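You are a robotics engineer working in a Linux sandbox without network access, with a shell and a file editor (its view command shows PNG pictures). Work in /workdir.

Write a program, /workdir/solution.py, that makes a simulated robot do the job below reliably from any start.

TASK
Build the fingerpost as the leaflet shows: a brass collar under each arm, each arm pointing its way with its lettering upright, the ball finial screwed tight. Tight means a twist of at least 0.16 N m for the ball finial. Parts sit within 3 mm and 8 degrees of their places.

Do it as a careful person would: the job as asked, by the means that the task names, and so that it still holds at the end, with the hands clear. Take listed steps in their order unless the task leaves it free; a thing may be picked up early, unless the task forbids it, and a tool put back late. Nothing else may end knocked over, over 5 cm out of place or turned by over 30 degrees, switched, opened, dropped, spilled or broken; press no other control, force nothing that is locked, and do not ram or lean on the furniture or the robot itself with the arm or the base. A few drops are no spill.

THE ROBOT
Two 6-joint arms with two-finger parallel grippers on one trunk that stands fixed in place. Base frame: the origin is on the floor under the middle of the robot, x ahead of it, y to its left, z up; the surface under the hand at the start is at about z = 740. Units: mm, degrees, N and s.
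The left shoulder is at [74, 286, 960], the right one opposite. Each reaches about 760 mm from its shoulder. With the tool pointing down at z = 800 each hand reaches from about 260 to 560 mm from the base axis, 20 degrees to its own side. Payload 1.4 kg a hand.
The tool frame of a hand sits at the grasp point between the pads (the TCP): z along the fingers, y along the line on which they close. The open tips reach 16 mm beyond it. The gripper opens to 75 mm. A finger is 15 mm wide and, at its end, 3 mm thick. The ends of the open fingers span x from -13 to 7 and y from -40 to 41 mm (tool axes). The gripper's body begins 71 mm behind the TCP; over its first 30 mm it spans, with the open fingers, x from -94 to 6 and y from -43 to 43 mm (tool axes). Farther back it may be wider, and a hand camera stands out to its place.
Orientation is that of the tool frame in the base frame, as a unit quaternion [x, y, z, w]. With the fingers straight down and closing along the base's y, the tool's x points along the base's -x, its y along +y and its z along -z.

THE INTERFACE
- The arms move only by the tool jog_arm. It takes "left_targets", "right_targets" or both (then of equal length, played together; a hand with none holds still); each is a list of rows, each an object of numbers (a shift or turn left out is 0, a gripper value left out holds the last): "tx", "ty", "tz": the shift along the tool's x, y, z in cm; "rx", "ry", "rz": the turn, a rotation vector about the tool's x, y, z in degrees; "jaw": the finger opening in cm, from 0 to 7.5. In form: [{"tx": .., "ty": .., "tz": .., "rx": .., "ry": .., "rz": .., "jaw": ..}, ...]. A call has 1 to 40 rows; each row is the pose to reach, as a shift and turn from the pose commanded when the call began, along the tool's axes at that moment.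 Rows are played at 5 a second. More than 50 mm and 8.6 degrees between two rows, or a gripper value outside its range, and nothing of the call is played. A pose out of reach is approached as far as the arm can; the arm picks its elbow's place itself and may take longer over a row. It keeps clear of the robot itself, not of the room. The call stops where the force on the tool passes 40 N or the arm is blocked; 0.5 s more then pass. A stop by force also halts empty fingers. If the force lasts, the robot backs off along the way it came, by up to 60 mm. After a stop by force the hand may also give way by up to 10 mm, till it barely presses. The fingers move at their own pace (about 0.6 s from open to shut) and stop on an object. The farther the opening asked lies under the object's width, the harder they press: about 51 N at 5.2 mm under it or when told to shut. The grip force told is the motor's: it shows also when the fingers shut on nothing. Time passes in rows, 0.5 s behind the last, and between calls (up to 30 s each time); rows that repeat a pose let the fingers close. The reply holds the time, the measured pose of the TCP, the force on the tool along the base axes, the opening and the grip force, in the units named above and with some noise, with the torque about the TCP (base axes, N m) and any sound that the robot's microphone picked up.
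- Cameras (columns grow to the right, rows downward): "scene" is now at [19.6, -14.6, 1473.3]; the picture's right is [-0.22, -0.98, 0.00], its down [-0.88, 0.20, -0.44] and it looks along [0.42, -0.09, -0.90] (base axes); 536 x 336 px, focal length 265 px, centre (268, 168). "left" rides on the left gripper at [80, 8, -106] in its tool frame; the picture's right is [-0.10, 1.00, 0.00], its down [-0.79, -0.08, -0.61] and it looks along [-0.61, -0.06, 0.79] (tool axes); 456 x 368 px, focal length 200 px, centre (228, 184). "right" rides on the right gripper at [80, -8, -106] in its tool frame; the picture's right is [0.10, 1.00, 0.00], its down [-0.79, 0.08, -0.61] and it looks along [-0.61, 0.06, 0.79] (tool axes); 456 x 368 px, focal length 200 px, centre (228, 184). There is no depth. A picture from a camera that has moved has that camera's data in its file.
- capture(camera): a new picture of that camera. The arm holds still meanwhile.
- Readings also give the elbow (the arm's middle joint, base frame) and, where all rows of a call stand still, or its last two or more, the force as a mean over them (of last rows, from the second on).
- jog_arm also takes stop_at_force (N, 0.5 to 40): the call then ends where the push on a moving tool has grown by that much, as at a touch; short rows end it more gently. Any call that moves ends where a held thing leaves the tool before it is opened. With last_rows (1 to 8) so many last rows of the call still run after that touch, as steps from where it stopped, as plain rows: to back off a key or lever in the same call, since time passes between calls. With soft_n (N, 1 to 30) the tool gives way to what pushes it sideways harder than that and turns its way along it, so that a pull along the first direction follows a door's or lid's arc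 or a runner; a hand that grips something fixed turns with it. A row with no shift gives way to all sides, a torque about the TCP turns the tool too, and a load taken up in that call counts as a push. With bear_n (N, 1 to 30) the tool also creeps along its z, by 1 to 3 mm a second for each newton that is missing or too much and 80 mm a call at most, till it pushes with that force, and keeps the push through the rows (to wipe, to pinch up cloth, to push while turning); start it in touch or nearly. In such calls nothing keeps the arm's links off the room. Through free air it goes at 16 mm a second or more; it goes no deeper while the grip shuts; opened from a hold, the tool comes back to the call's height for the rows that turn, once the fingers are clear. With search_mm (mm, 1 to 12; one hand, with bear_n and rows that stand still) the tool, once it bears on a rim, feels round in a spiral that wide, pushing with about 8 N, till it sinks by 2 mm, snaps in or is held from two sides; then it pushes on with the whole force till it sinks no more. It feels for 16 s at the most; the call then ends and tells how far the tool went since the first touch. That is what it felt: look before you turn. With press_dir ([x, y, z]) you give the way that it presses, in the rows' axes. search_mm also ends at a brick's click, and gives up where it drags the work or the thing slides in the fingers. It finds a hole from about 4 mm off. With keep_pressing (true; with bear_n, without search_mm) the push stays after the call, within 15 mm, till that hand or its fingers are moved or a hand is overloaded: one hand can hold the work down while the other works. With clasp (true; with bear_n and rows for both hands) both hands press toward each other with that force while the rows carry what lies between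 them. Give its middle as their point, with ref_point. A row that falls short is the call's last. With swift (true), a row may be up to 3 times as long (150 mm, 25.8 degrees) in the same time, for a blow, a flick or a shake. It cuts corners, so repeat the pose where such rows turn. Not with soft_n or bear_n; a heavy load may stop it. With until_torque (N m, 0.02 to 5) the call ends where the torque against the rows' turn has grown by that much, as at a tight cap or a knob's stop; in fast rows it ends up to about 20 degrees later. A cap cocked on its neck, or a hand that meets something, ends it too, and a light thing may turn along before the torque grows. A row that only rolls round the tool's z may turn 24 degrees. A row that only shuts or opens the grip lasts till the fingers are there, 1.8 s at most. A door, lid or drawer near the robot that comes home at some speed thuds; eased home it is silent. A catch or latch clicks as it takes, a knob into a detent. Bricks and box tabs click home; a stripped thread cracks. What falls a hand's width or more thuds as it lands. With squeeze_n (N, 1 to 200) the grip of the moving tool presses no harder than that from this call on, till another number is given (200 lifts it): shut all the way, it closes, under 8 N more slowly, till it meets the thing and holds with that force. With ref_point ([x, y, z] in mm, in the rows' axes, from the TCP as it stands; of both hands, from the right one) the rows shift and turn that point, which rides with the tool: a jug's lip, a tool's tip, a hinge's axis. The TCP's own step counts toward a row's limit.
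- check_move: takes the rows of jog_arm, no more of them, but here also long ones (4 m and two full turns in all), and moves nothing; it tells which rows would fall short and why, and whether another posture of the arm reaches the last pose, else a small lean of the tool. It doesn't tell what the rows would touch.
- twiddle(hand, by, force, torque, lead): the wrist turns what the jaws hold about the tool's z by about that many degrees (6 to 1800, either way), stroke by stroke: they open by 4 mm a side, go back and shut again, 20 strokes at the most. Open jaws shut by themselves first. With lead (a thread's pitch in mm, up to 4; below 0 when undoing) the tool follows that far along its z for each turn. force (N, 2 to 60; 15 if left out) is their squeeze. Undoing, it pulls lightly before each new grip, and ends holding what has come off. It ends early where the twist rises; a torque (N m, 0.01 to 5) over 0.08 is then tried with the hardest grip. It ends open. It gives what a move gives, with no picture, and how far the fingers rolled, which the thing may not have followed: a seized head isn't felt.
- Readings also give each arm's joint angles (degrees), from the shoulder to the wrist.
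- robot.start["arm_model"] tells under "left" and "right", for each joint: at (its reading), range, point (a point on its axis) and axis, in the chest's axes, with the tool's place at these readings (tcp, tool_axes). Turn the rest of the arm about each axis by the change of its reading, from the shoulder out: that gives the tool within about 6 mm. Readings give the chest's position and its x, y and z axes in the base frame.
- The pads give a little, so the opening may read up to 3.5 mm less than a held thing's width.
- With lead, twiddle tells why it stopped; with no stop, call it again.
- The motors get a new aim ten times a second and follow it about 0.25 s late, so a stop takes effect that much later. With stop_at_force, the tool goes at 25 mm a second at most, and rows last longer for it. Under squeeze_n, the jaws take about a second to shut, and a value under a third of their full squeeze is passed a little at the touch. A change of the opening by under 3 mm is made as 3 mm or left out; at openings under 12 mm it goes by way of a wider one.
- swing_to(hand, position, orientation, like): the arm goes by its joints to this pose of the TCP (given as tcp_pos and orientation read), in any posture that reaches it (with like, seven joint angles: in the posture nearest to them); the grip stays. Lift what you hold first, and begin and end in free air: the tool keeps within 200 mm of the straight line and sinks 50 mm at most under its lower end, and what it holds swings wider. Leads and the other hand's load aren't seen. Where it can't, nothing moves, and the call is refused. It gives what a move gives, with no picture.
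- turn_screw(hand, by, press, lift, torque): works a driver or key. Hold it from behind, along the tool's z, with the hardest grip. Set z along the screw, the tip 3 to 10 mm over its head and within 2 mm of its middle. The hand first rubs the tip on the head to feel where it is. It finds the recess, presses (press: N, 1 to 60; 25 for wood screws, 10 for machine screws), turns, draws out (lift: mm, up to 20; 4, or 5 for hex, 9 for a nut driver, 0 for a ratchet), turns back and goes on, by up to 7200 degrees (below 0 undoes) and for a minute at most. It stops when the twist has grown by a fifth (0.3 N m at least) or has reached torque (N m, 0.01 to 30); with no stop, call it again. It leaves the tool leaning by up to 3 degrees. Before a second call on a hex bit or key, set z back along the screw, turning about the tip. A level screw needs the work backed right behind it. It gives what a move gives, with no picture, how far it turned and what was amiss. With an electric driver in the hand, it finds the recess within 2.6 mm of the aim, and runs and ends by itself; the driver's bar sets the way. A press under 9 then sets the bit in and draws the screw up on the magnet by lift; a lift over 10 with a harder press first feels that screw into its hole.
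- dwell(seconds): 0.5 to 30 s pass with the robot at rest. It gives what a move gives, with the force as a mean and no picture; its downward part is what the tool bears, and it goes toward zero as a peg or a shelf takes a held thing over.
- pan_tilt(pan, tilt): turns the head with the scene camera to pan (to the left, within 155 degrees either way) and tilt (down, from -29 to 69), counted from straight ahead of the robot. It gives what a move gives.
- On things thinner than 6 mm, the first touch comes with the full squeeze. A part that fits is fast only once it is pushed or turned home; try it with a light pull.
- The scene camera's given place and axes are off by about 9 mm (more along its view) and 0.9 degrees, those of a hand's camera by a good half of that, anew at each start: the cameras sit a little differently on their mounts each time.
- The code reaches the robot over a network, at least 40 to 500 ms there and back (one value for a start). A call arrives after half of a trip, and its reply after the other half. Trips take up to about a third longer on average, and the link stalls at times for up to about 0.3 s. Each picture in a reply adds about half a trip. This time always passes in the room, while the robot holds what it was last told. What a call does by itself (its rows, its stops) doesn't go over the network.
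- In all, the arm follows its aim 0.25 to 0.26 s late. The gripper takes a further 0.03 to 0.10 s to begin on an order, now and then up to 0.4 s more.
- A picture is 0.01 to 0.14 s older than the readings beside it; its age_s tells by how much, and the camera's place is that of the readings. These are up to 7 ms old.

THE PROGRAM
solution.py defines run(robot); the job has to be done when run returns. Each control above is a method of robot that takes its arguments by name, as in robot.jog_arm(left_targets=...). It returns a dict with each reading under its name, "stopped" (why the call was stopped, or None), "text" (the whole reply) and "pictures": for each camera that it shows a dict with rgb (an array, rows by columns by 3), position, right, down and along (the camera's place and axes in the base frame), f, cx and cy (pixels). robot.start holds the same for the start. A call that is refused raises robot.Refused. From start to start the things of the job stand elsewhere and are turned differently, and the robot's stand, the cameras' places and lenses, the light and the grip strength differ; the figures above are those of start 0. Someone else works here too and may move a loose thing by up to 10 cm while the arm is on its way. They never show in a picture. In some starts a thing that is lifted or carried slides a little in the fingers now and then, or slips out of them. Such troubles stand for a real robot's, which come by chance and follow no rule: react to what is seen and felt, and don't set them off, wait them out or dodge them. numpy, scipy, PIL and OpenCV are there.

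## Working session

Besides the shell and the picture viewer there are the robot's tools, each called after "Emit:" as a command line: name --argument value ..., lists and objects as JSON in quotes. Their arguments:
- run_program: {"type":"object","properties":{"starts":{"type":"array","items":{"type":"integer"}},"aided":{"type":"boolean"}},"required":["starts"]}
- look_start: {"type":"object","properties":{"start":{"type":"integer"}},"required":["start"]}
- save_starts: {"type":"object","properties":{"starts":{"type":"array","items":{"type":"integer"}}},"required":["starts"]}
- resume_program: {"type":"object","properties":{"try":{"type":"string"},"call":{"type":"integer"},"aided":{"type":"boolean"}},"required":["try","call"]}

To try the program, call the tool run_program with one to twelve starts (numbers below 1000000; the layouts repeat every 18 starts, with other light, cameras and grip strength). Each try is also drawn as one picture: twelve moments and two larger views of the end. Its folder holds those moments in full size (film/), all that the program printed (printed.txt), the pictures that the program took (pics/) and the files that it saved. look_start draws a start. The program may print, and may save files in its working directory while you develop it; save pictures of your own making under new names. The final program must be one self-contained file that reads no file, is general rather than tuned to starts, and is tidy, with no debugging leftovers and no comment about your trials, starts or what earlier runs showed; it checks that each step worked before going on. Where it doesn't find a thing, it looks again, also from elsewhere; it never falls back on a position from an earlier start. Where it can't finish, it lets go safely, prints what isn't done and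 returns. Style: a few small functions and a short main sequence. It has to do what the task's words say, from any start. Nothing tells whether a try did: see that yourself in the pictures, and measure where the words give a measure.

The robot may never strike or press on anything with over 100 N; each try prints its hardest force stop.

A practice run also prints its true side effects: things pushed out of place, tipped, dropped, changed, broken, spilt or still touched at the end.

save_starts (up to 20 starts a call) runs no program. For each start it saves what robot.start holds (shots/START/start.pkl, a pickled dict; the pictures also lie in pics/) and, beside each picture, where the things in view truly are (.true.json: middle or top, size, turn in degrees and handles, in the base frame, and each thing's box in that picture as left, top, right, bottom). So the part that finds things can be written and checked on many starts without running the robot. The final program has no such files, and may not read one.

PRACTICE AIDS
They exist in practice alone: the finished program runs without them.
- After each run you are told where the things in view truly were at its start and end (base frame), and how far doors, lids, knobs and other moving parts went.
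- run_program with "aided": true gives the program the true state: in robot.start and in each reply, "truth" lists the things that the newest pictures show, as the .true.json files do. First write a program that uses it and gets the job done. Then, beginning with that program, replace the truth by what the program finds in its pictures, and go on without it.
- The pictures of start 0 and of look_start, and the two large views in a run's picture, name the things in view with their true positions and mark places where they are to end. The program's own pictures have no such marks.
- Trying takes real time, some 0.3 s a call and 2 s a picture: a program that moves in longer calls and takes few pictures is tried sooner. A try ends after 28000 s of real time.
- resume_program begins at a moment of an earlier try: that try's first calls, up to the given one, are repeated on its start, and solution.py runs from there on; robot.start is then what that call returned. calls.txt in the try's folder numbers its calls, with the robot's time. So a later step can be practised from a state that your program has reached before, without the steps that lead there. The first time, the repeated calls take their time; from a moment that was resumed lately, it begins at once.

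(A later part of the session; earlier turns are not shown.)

View /workdir/dev/m4.png

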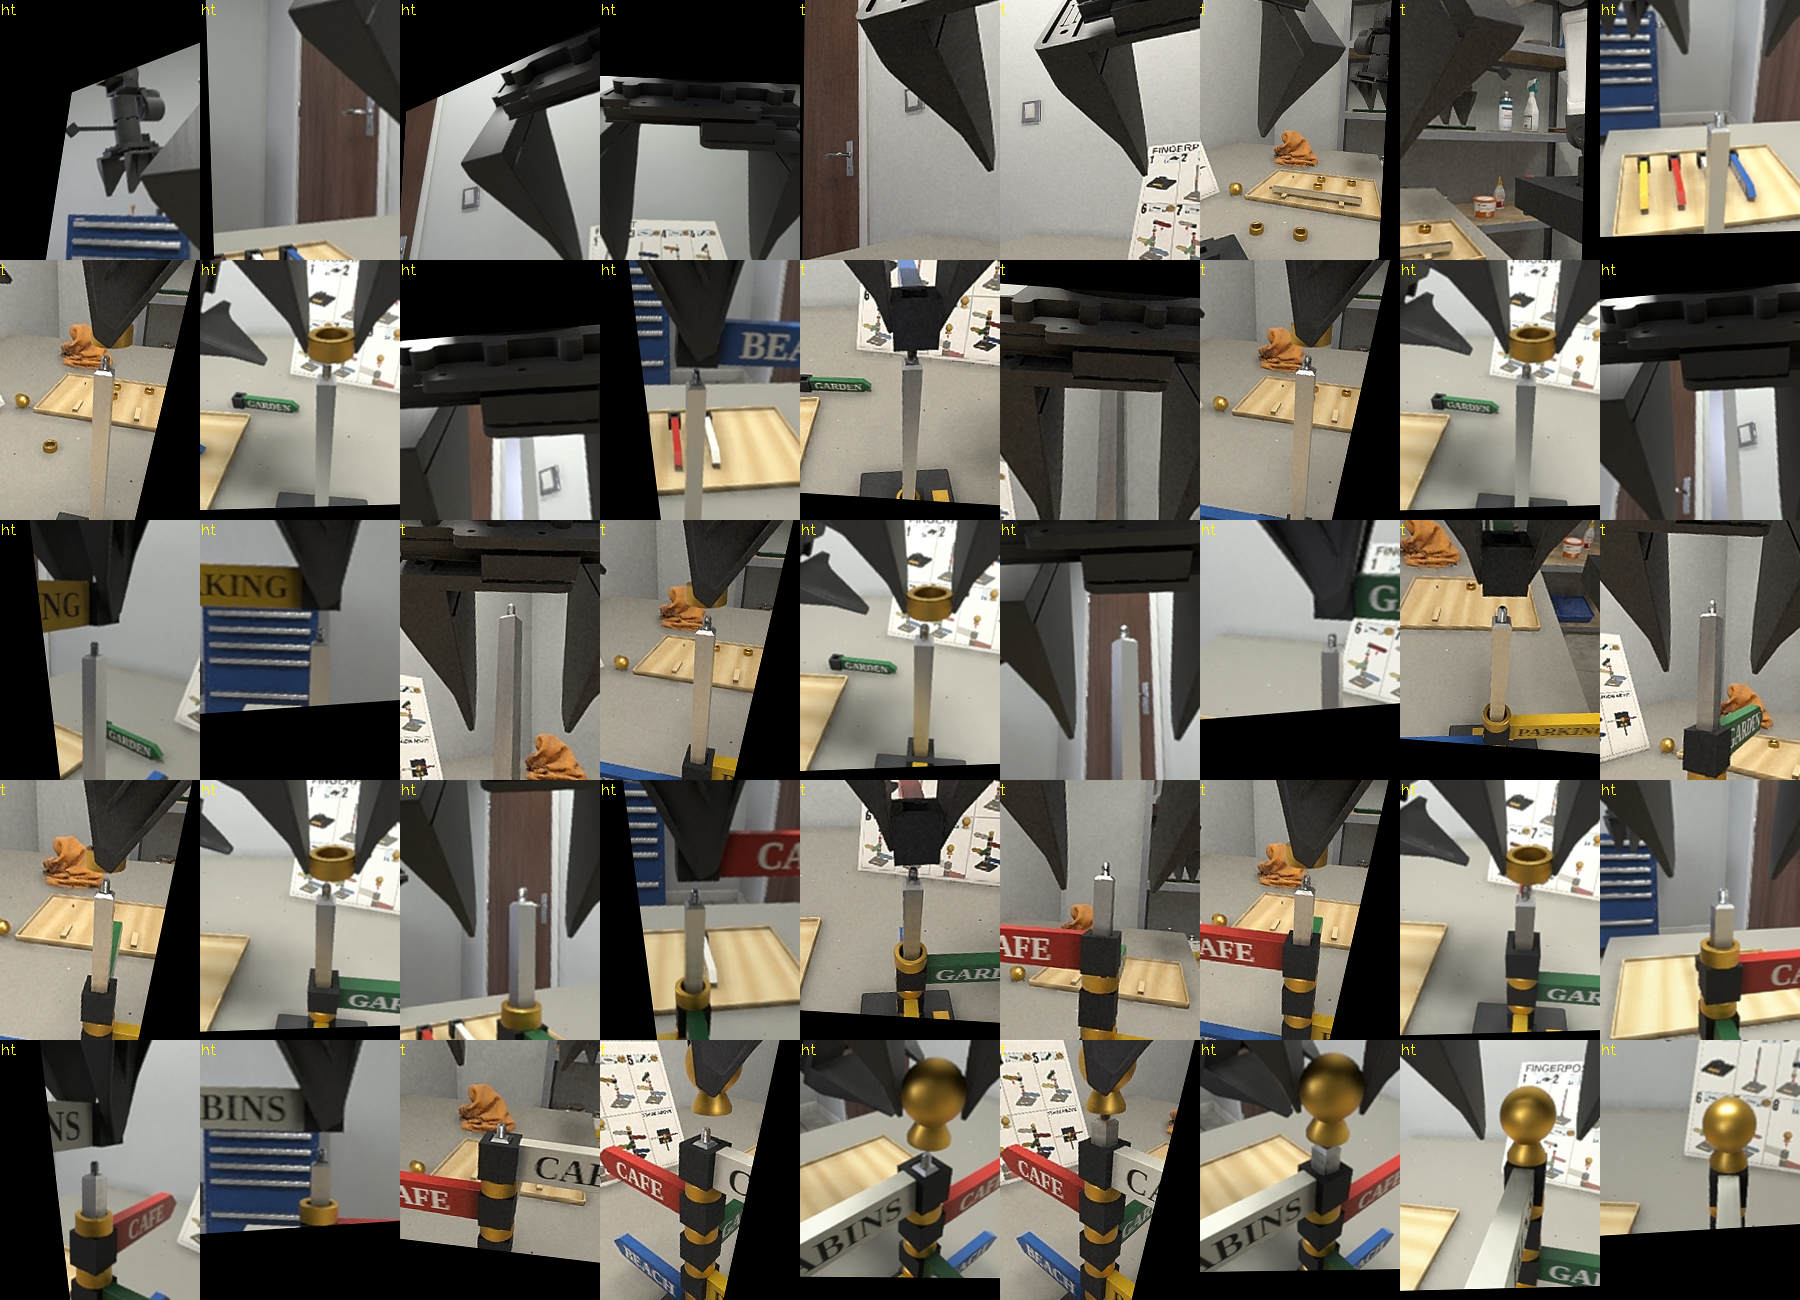

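```bash
cd /workdir; ls src; sed -n 1230,1515p solution.py
```

```text
__pycache__
p0_geometry.py
p1_vision.py
p2_hand.py
p3_bench.py
p4_calibrate.py
p5_plan.py
p6_steps.py
p7_main.py
    costs, usable = np.full((len(poses), 2, len(extra)), np.inf), np.isfinite(extra)
    for cost, pose in zip(costs, poses):
        cost[:, usable] = extra[usable] + efforts(bench, pose @ grips.poses[usable], grips.openings[usable],
                                                  bench.things(but=thing), bench.level(at(pose)), rise)
    return costs


def plan(bench, thing, goals, rise):
    """The next move on a part's way to a goal: hand, grip, target, and whether that is the goal.

    Where no grip suits both ends, the way leads by resting places.
    """
    grips = Grips(thing.kind)
    taking = taking_costs(bench, thing, grips)
    targets, costs = list(goals), placing_costs(bench, thing, grips, goals, grips.building, rise)
    if np.min(taking + costs) > 7:
        rests = resting_places(bench, thing)
        staging, onward = placing_costs(bench, thing, grips, rests, grips.taking / 10, LIFT), costs.min(0)
        for _ in range(3):
            via_rests = staging + (5 + (staging + onward).min((1, 2)))[:, None, None]
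            onward = np.minimum(onward, via_rests.min(0))
        far = norm(at(np.array(rests)) - at(thing.pose), axis=1) / 300
        targets, costs = targets + rests, np.concatenate([costs, via_rests + far[:, None, None]])
    if not np.isfinite(np.min(taking + costs)):
        raise Trouble(f'no way to take the {thing.kind} part')
    target, hand, grip = np.unravel_index(np.argmin(taking + costs), costs.shape)
    chosen = Grip(grips.poses[grip], grips.widths[grip], grips.openings[grip])
    return bench.hands[hand], chosen, targets[target], target < len(goals)


# ---------------------------------------------------------------- taking and putting down

def free_rise(bench, kind, pose):
    """How far a part can be lifted straight up from this pose; it may lie under an arm of the fingerpost."""
    heights, signs = np.arange(15, LIFT + 1, 5), [thing for thing in bench.built if thing.kind in ARMS]
    blocked = clearance(raised(pose, heights), part_spheres(kind, np.eye(4)), signs) < 10
    return heights[max(blocked.argmax() - 1, 0)] if blocked.any() else LIFT


def approach(bench, hand, thing, grip):
    """Brings the open fingers round a part, after a last look from just above it."""
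    bench.park(bench.other(hand))
    hand.travel(drawn_back(thing.pose @ grip.pose, LIFT), bench.things(hand))
    hand.release = grip.opening
    hand.jaw(grip.opening)
    hand.settle(drawn_back(thing.pose @ grip.pose, LIFT - 10), 3)
    seen, view = Thing(thing.kind, thing.pose), hand.look()
    share = measure([view], seen, [3.5, 3.5, 1, 0.5, 0.5, 2], bench.built, at(thing.pose @ grip.pose))
    if share < 0.5:
        raise Trouble(f'the {thing.kind} part is not where it was')
    thing.pose, tool = seen.pose, seen.pose @ grip.pose
    hand.settle(drawn_back(tool, 20), 1.5)
    hand.settle(tool, 1, 3)
    if norm(at(hand.pose) - at(tool)) > 9:
        raise Trouble(f'the fingers do not get round the {thing.kind} part')


def pick(bench, hand, thing, grip):
    """Grips a part and lifts it, if the opening shows that this part, and it alone, is between the fingers."""
    approach(bench, hand, thing, grip)
    hand.jaw(0)
    if not grip.width - 6 < hand.opening < grip.width + 0.8:
        raise Trouble(f'the fingers do not shut on the {thing.kind} part')
    bench.loose.remove(thing)
    hand.held, hand.source = Thing(thing.kind, inv(grip.pose)), thing.pose
    hand.settle(raised(hand.pose, free_rise(bench, thing.kind, thing.pose)), 8, 3)


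def inspect(hand):
    """Measures how the part lies in the fingers."""
    view, seen = hand.look(), Thing(hand.held.kind, hand.held.pose)
    view.pose = inv(hand.pose) @ view.pose
    share = measure([view], seen, [2, 1, 2, 0.7, 5, 0.7], pivot=8 * Z)
    if share > 0.4:
        hand.held = seen


def let_go(hand):
    """Opens the fingers and draws them back."""
    hand.held = None
    hand.jaw(hand.release)
    hand.release = None
    with suppress(FallsShort):
        hand.move(hand.pose @ frame(-50 * Z))


def put(bench, hand, target):
    """Sets the held part down."""
    hand.travel(hand.holding_at(raised(target, free_rise(bench, hand.held.kind, target))), bench.things(hand))
    if hand.held.kind == 'finial' or target[2, 0] > 0.7:
        inspect(hand)
    hand.settle(hand.holding_at(raised(target, 10)), 2, 3)
    hand.move(hand.holding_at(raised(target, -4)), 4)
    bench.loose.append(Thing(hand.held.kind, target))
    let_go(hand)


def take(bench, kind, goals, rise=LIFT):
    """Takes a part with a grip that suits one of the goals; gives the hand and that goal."""
    for _ in range(5):
        thing = bench.find(kind)
        hand, grip, target, is_goal = plan(bench, thing, goals, rise)
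        pick(bench, hand, thing, grip)
        if is_goal:
            return hand, target
        put(bench, hand, target)
    raise Trouble(f'the {kind} part does not come to lie within reach')


# ---------------------------------------------------------------- fitting parts together

HOVER, GUIDED = 22, 50  # how far above its socket a part is measured, and how far down the post it is led


def side_views(bench, hand, point):
    """Two pictures of the point under the held part, about at right angles; the other hand helps."""
    watcher, views = bench.other(hand), []
    turns = products(leaning(HEADINGS, range(35, 86, 10)), turn(Z, (-90, 0, 90)))
    lowered = [Thing(thing.kind, raised(thing.pose, -30)) for thing in (Thing('hand', hand.pose), hand.load)]
    poses, strain = bench.vantages(watcher, point, turns, grid([55], [0], (55, 90, 130, 180)),
                                   bench.things(watcher) + lowered)
    rays = point - at(poses @ watcher.mount)
    ways, slopes = np.radians(yaw_of(rays)), -rays[:, 2] / norm(rays, axis=1)
    eyes, own_eye, screens = point - rays, at(hand.pose @ hand.mount), [Thing('hand', hand.pose), hand.load]
    around = point + grid((-14, 14), (-14, 14), (-10, 10))
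    tips = apply(inv(poses @ watcher.mount), 2 * hand.load.middle[None] - at(hand.load.pose))[:, 0]
    costs = (strain + norm(rays, axis=1) / 80 + 10 * (slopes - 0.4) ** 2
             + 4 * np.mean([hidden(eyes, spot, screens) for spot in around], 0)
             + 3 * np.any(abs(tips[:, :2]) > (0.95, 0.78) * tips[:, 2:], axis=1))
    if hand.held.kind == 'post' or hidden(point - grid([0], [0], (0, 10, 20)), own_eye, [hand.load]).mean() > 0.5:
        pairs = costs + costs[:, None] + 6 * np.cos(ways - ways[:, None]) ** 2
        chosen = np.unravel_index(pairs.argmin(), pairs.shape)
    else:
        chosen = [np.argmin(costs + 6 * np.cos(ways - np.radians(yaw_of(point - own_eye))) ** 2)]
    for index in chosen:
        watcher.travel(poses[index], bench.things(watcher))
        views.append(watcher.look())
    return views if len(views) == 2 else views + [hand.look()]


def find_socket(bench, view, base, part, point):
    """Where a picture shows the base's socket, which should be at the point; the part may hide some of it."""
    seen, others = Thing(base.kind, base.pose), [thing for thing in bench.built if thing is not base]
    share = measure([view], seen, [3.5, 3.5, 2, 0.7, 0.7, 3], others + [part], point)
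    if share < (0.5 if base.kind == 'foot' else 0.35):
        raise Trouble(f'the {base.kind} part is not where it was')
    return apply(seen.pose @ inv(base.pose), point[None])[0]


def align(bench, hand, base, point):
    """Measures the held part against the base, whose socket is at the point; gives the correction."""
    views, part, above = side_views(bench, hand, point), hand.load, frame(point + HOVER * Z)
    part.riders = [Solid(None, apply(inv(hand.held.pose), solid.corners)) for solid in fingers(hand.opening) + [BODY]]
    for view in views:
        view.pose = frame(point - find_socket(bench, view, base, part, point)) @ view.pose
    twist = 0.1 if part.kind == 'post' else 2.5  # the flat pads tell the post's turn better than pictures can
    share = measure(views, part, [4, 4, 3, 2.5, 2.5, twist], bench.built, at(above))
    step = step_to(above, part.pose @ inv(hand.load.pose) @ above)
    if share < 0.35 or hand.opening < 6:
        raise Trouble(f'the {part.kind} part is not seen in the fingers')
    hand.held.pose = inv(hand.pose) @ part.pose
    return step


def wiggle(depth, radius):
    """Steps that press down by the depth while circling and rocking a little."""
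    phases = np.linspace(0, 4 * np.pi, 13)[1:]
    east, north = np.sin(phases / 4) * [np.cos(phases), np.sin(phases)]
    return np.c_[radius * east, radius * north, -np.minimum(2 * phases, depth), 0 * east, 0 * east, 3 * north]


def enter(bench, hand, base, socket, rim):
    """Lowers the held part until it has sunk past the pose in which it would rest on the socket's rim."""
    kind = hand.held.kind
    hover = 12 if kind == 'finial' else HOVER  # a finial that has caught lifts the post with it
    hand.travel(hand.holding_at(raised(rim, HOVER + 8)), bench.things(hand))
    presses, heading = 0, RANDOM.uniform(0, 360)
    for attempt in range(11):
        hand.settle(hand.holding_at(raised(rim, hover)), 1.5, 3)
        step = align(bench, hand, base, socket)
        if attempt < 2 and max(norm(step[:3]) / 7, norm(step[3:]) / 4) > 1:
            continue
        aside = 0.65 * np.sqrt(presses) * turn(Z, heading + 137.5 * presses)[:3, 0]  # misses spread on a spiral
        aim = hand.holding_at(frame(aside) @ rim)
        for height in (17, 13, 10, 7, 4, 2, 0):
            if height < hover:
                hand.move(raised(aim, height))
        hand.source = None if kind == 'finial' else hand.source
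        hand.trace(nudged(hand.pose, wiggle(10, min(2 + presses, 4)), socket))
        if at(rim)[2] - at(hand.load.pose)[2] > (1.8 - 0.4 * presses if kind == 'finial' else 4):
            if kind == 'post':  # it sinks just as well beside a foot that has been moved
                find_socket(bench, bench.other(hand).look(), base, hand.load, socket)
            hand.source = None
            return bench.park(bench.other(hand))
        presses, bench.retrying = presses + 1, True
        hover = 9 if kind == 'post' else hover
        hand.trace(raised(hand.pose, np.linspace(0, hover + 4, 4)[1:]))
    raise Trouble(f'the {kind} part does not go on')


def fit_on(bench, part):
    """Takes a part, enters it at its socket and leads it toward its seat; gives the hand."""
    index, height = {'post': (0, BOSS), 'finial': (-1, POST_TOP + STUD)}.get(part.kind, (1, POST_TOP))
    base, socket = bench.built[index], at(bench.built[0].pose) + height * Z
    rim = raised(part.pose, socket[2] - corners_of(part.kind)[:, 2].min() - at(part.pose)[2])
    depth = min(at(rim)[2] - at(part.pose)[2], GUIDED)
    hand, goal = take(bench, part.kind, raised(rim, -depth) @ twins(part.kind), depth + HOVER + 8)
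    enter(bench, hand, base, socket, raised(goal, depth))
    if part.kind != 'finial':
        hand.move(hand.holding_at(goal), 6)
    return hand


def sits(bench, part):
    """Tells by looks from the side whether the part is on the fingerpost, in its place."""
    for hand in sorted(bench.hands, key=lambda hand: norm(at(hand.pose) - at(part.pose))):
        seen, view = Thing(part.kind, part.pose), bench.look_at(hand, at(part.pose), 70, 50)
        share = measure([view], seen, [2.5, 2.5, 3, 0.7, 0.7, 3], bench.built)
        looks = 0.25 if part.kind == 'post' else likeness(view, part.kind, seen.pose[None])[0]
        if share + looks > 0.87 and norm(at(seen.pose) - at(part.pose)) < 10:
            return True
    return False


# ---------------------------------------------------------------- screwing the finial on

STROKE, PITCH, PLAY = 105, 1, 4.2  # a stroke's turn, the thread's pitch, the post's turn either way in the foot
LOOSE_TURN = 5.5 * 360  # the finial meets the top arm after about six turns
SQUEEZE, TIGHT = 18, 0.22  # the first squeeze on the ball; the twist aimed at, well over the 0.16 N m asked for


def clockwise(pose, ball, angle):
    return nudged(pose, np.outer(np.linspace(0, -angle, 15), (0, 0, 0, 0, 0, 1)), ball)


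def easiest_arc(hand, ball):
    """The tool's poses along the easiest stroke round the ball."""
    starts = products(frame(ball), leaning(HEADINGS, (30, 35, 40)), frame(-X - 6 * Z))
    arcs = clockwise(starts[:, None], ball, STROKE)
    return arcs[np.argmin(hand.strain(arcs).max(1) - starts[:, 2, 0])]


def stroke(hand, arc, start, squeeze):
    """Goes along the arc to the start with open fingers, grips, and turns to its end; gives the twist there."""
    hand.jaw(hand.release)
    here = np.argmin(norm(step_to(hand.pose, arc)[:, 3:], axis=1))
    hand.trace(arc[np.linspace(here, start, abs(here - start) + 1).round().astype(int)])
    hand.settle(arc[start], 1.5, 3)
    hand.jaw(0, squeeze)
    if hand.opening < 24:
        raise Trouble('the finial is not on the stud')
    hand.trace(arc[start + 1:])
    return hand.moment[2]


def screw(hand, ball, seat, idle):
    """Turns the finial down until it is tight in two strokes running; gives the twist.

    While it is loose, `idle` gathers what the joints' friction shows as twist. The last strokes are short, and the
    fingers are to slip on the ball before they turn the foot; where they slip too soon, they squeeze harder.
    """
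    arc, squeeze, twists = easiest_arc(hand, ball), SQUEEZE, [0]
    for count in range(1, 60):
        lower = raised(arc, -np.clip(ball[2] - seat[2], 0, count * PITCH * STROKE / 360))
        if len(idle) * STROKE < LOOSE_TURN:
            idle.append(stroke(hand, lower, 0, squeeze))
            continue
        twists.append(stroke(hand, lower, len(arc) - 5, squeeze) - np.median(idle))
        if min(twists[-2:]) > 0.16 and np.mean(twists[-2:]) > TIGHT:
            return np.mean(twists[-2:])
        if twists[-1] < TIGHT:
            squeeze = min(1.15 * squeeze, 3 * SQUEEZE) if twists[-1] > 0.09 or len(twists) > 16 else SQUEEZE
    raise Trouble('the finial does not get tight')


def ease_back(bench, hand, finial):
    """Brings the arms, then the post, back to the middle of their play, with a grip too light to undo the finial."""
    seen = Thing('finial', finial.pose)
    hand.jaw(hand.release)
    hand.trace(clockwise(hand.pose, at(seen.pose), -20)[7::7])
    share = measure([hand.look()], seen, [3, 3, 1, 0.3, 0.3, 0.3], bench.built)
    if share > 0.5:
        hand.settle(frame(at(seen.pose) - at(hand.pose @ frame(X + 6 * Z))) @ hand.pose, 0.7, 3)
        hand.jaw(0, 0.55 * SQUEEZE)
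        for angle in (-2 * PLAY, PLAY):
            hand.trace(clockwise(hand.pose, at(seen.pose), angle)[7::7])
```

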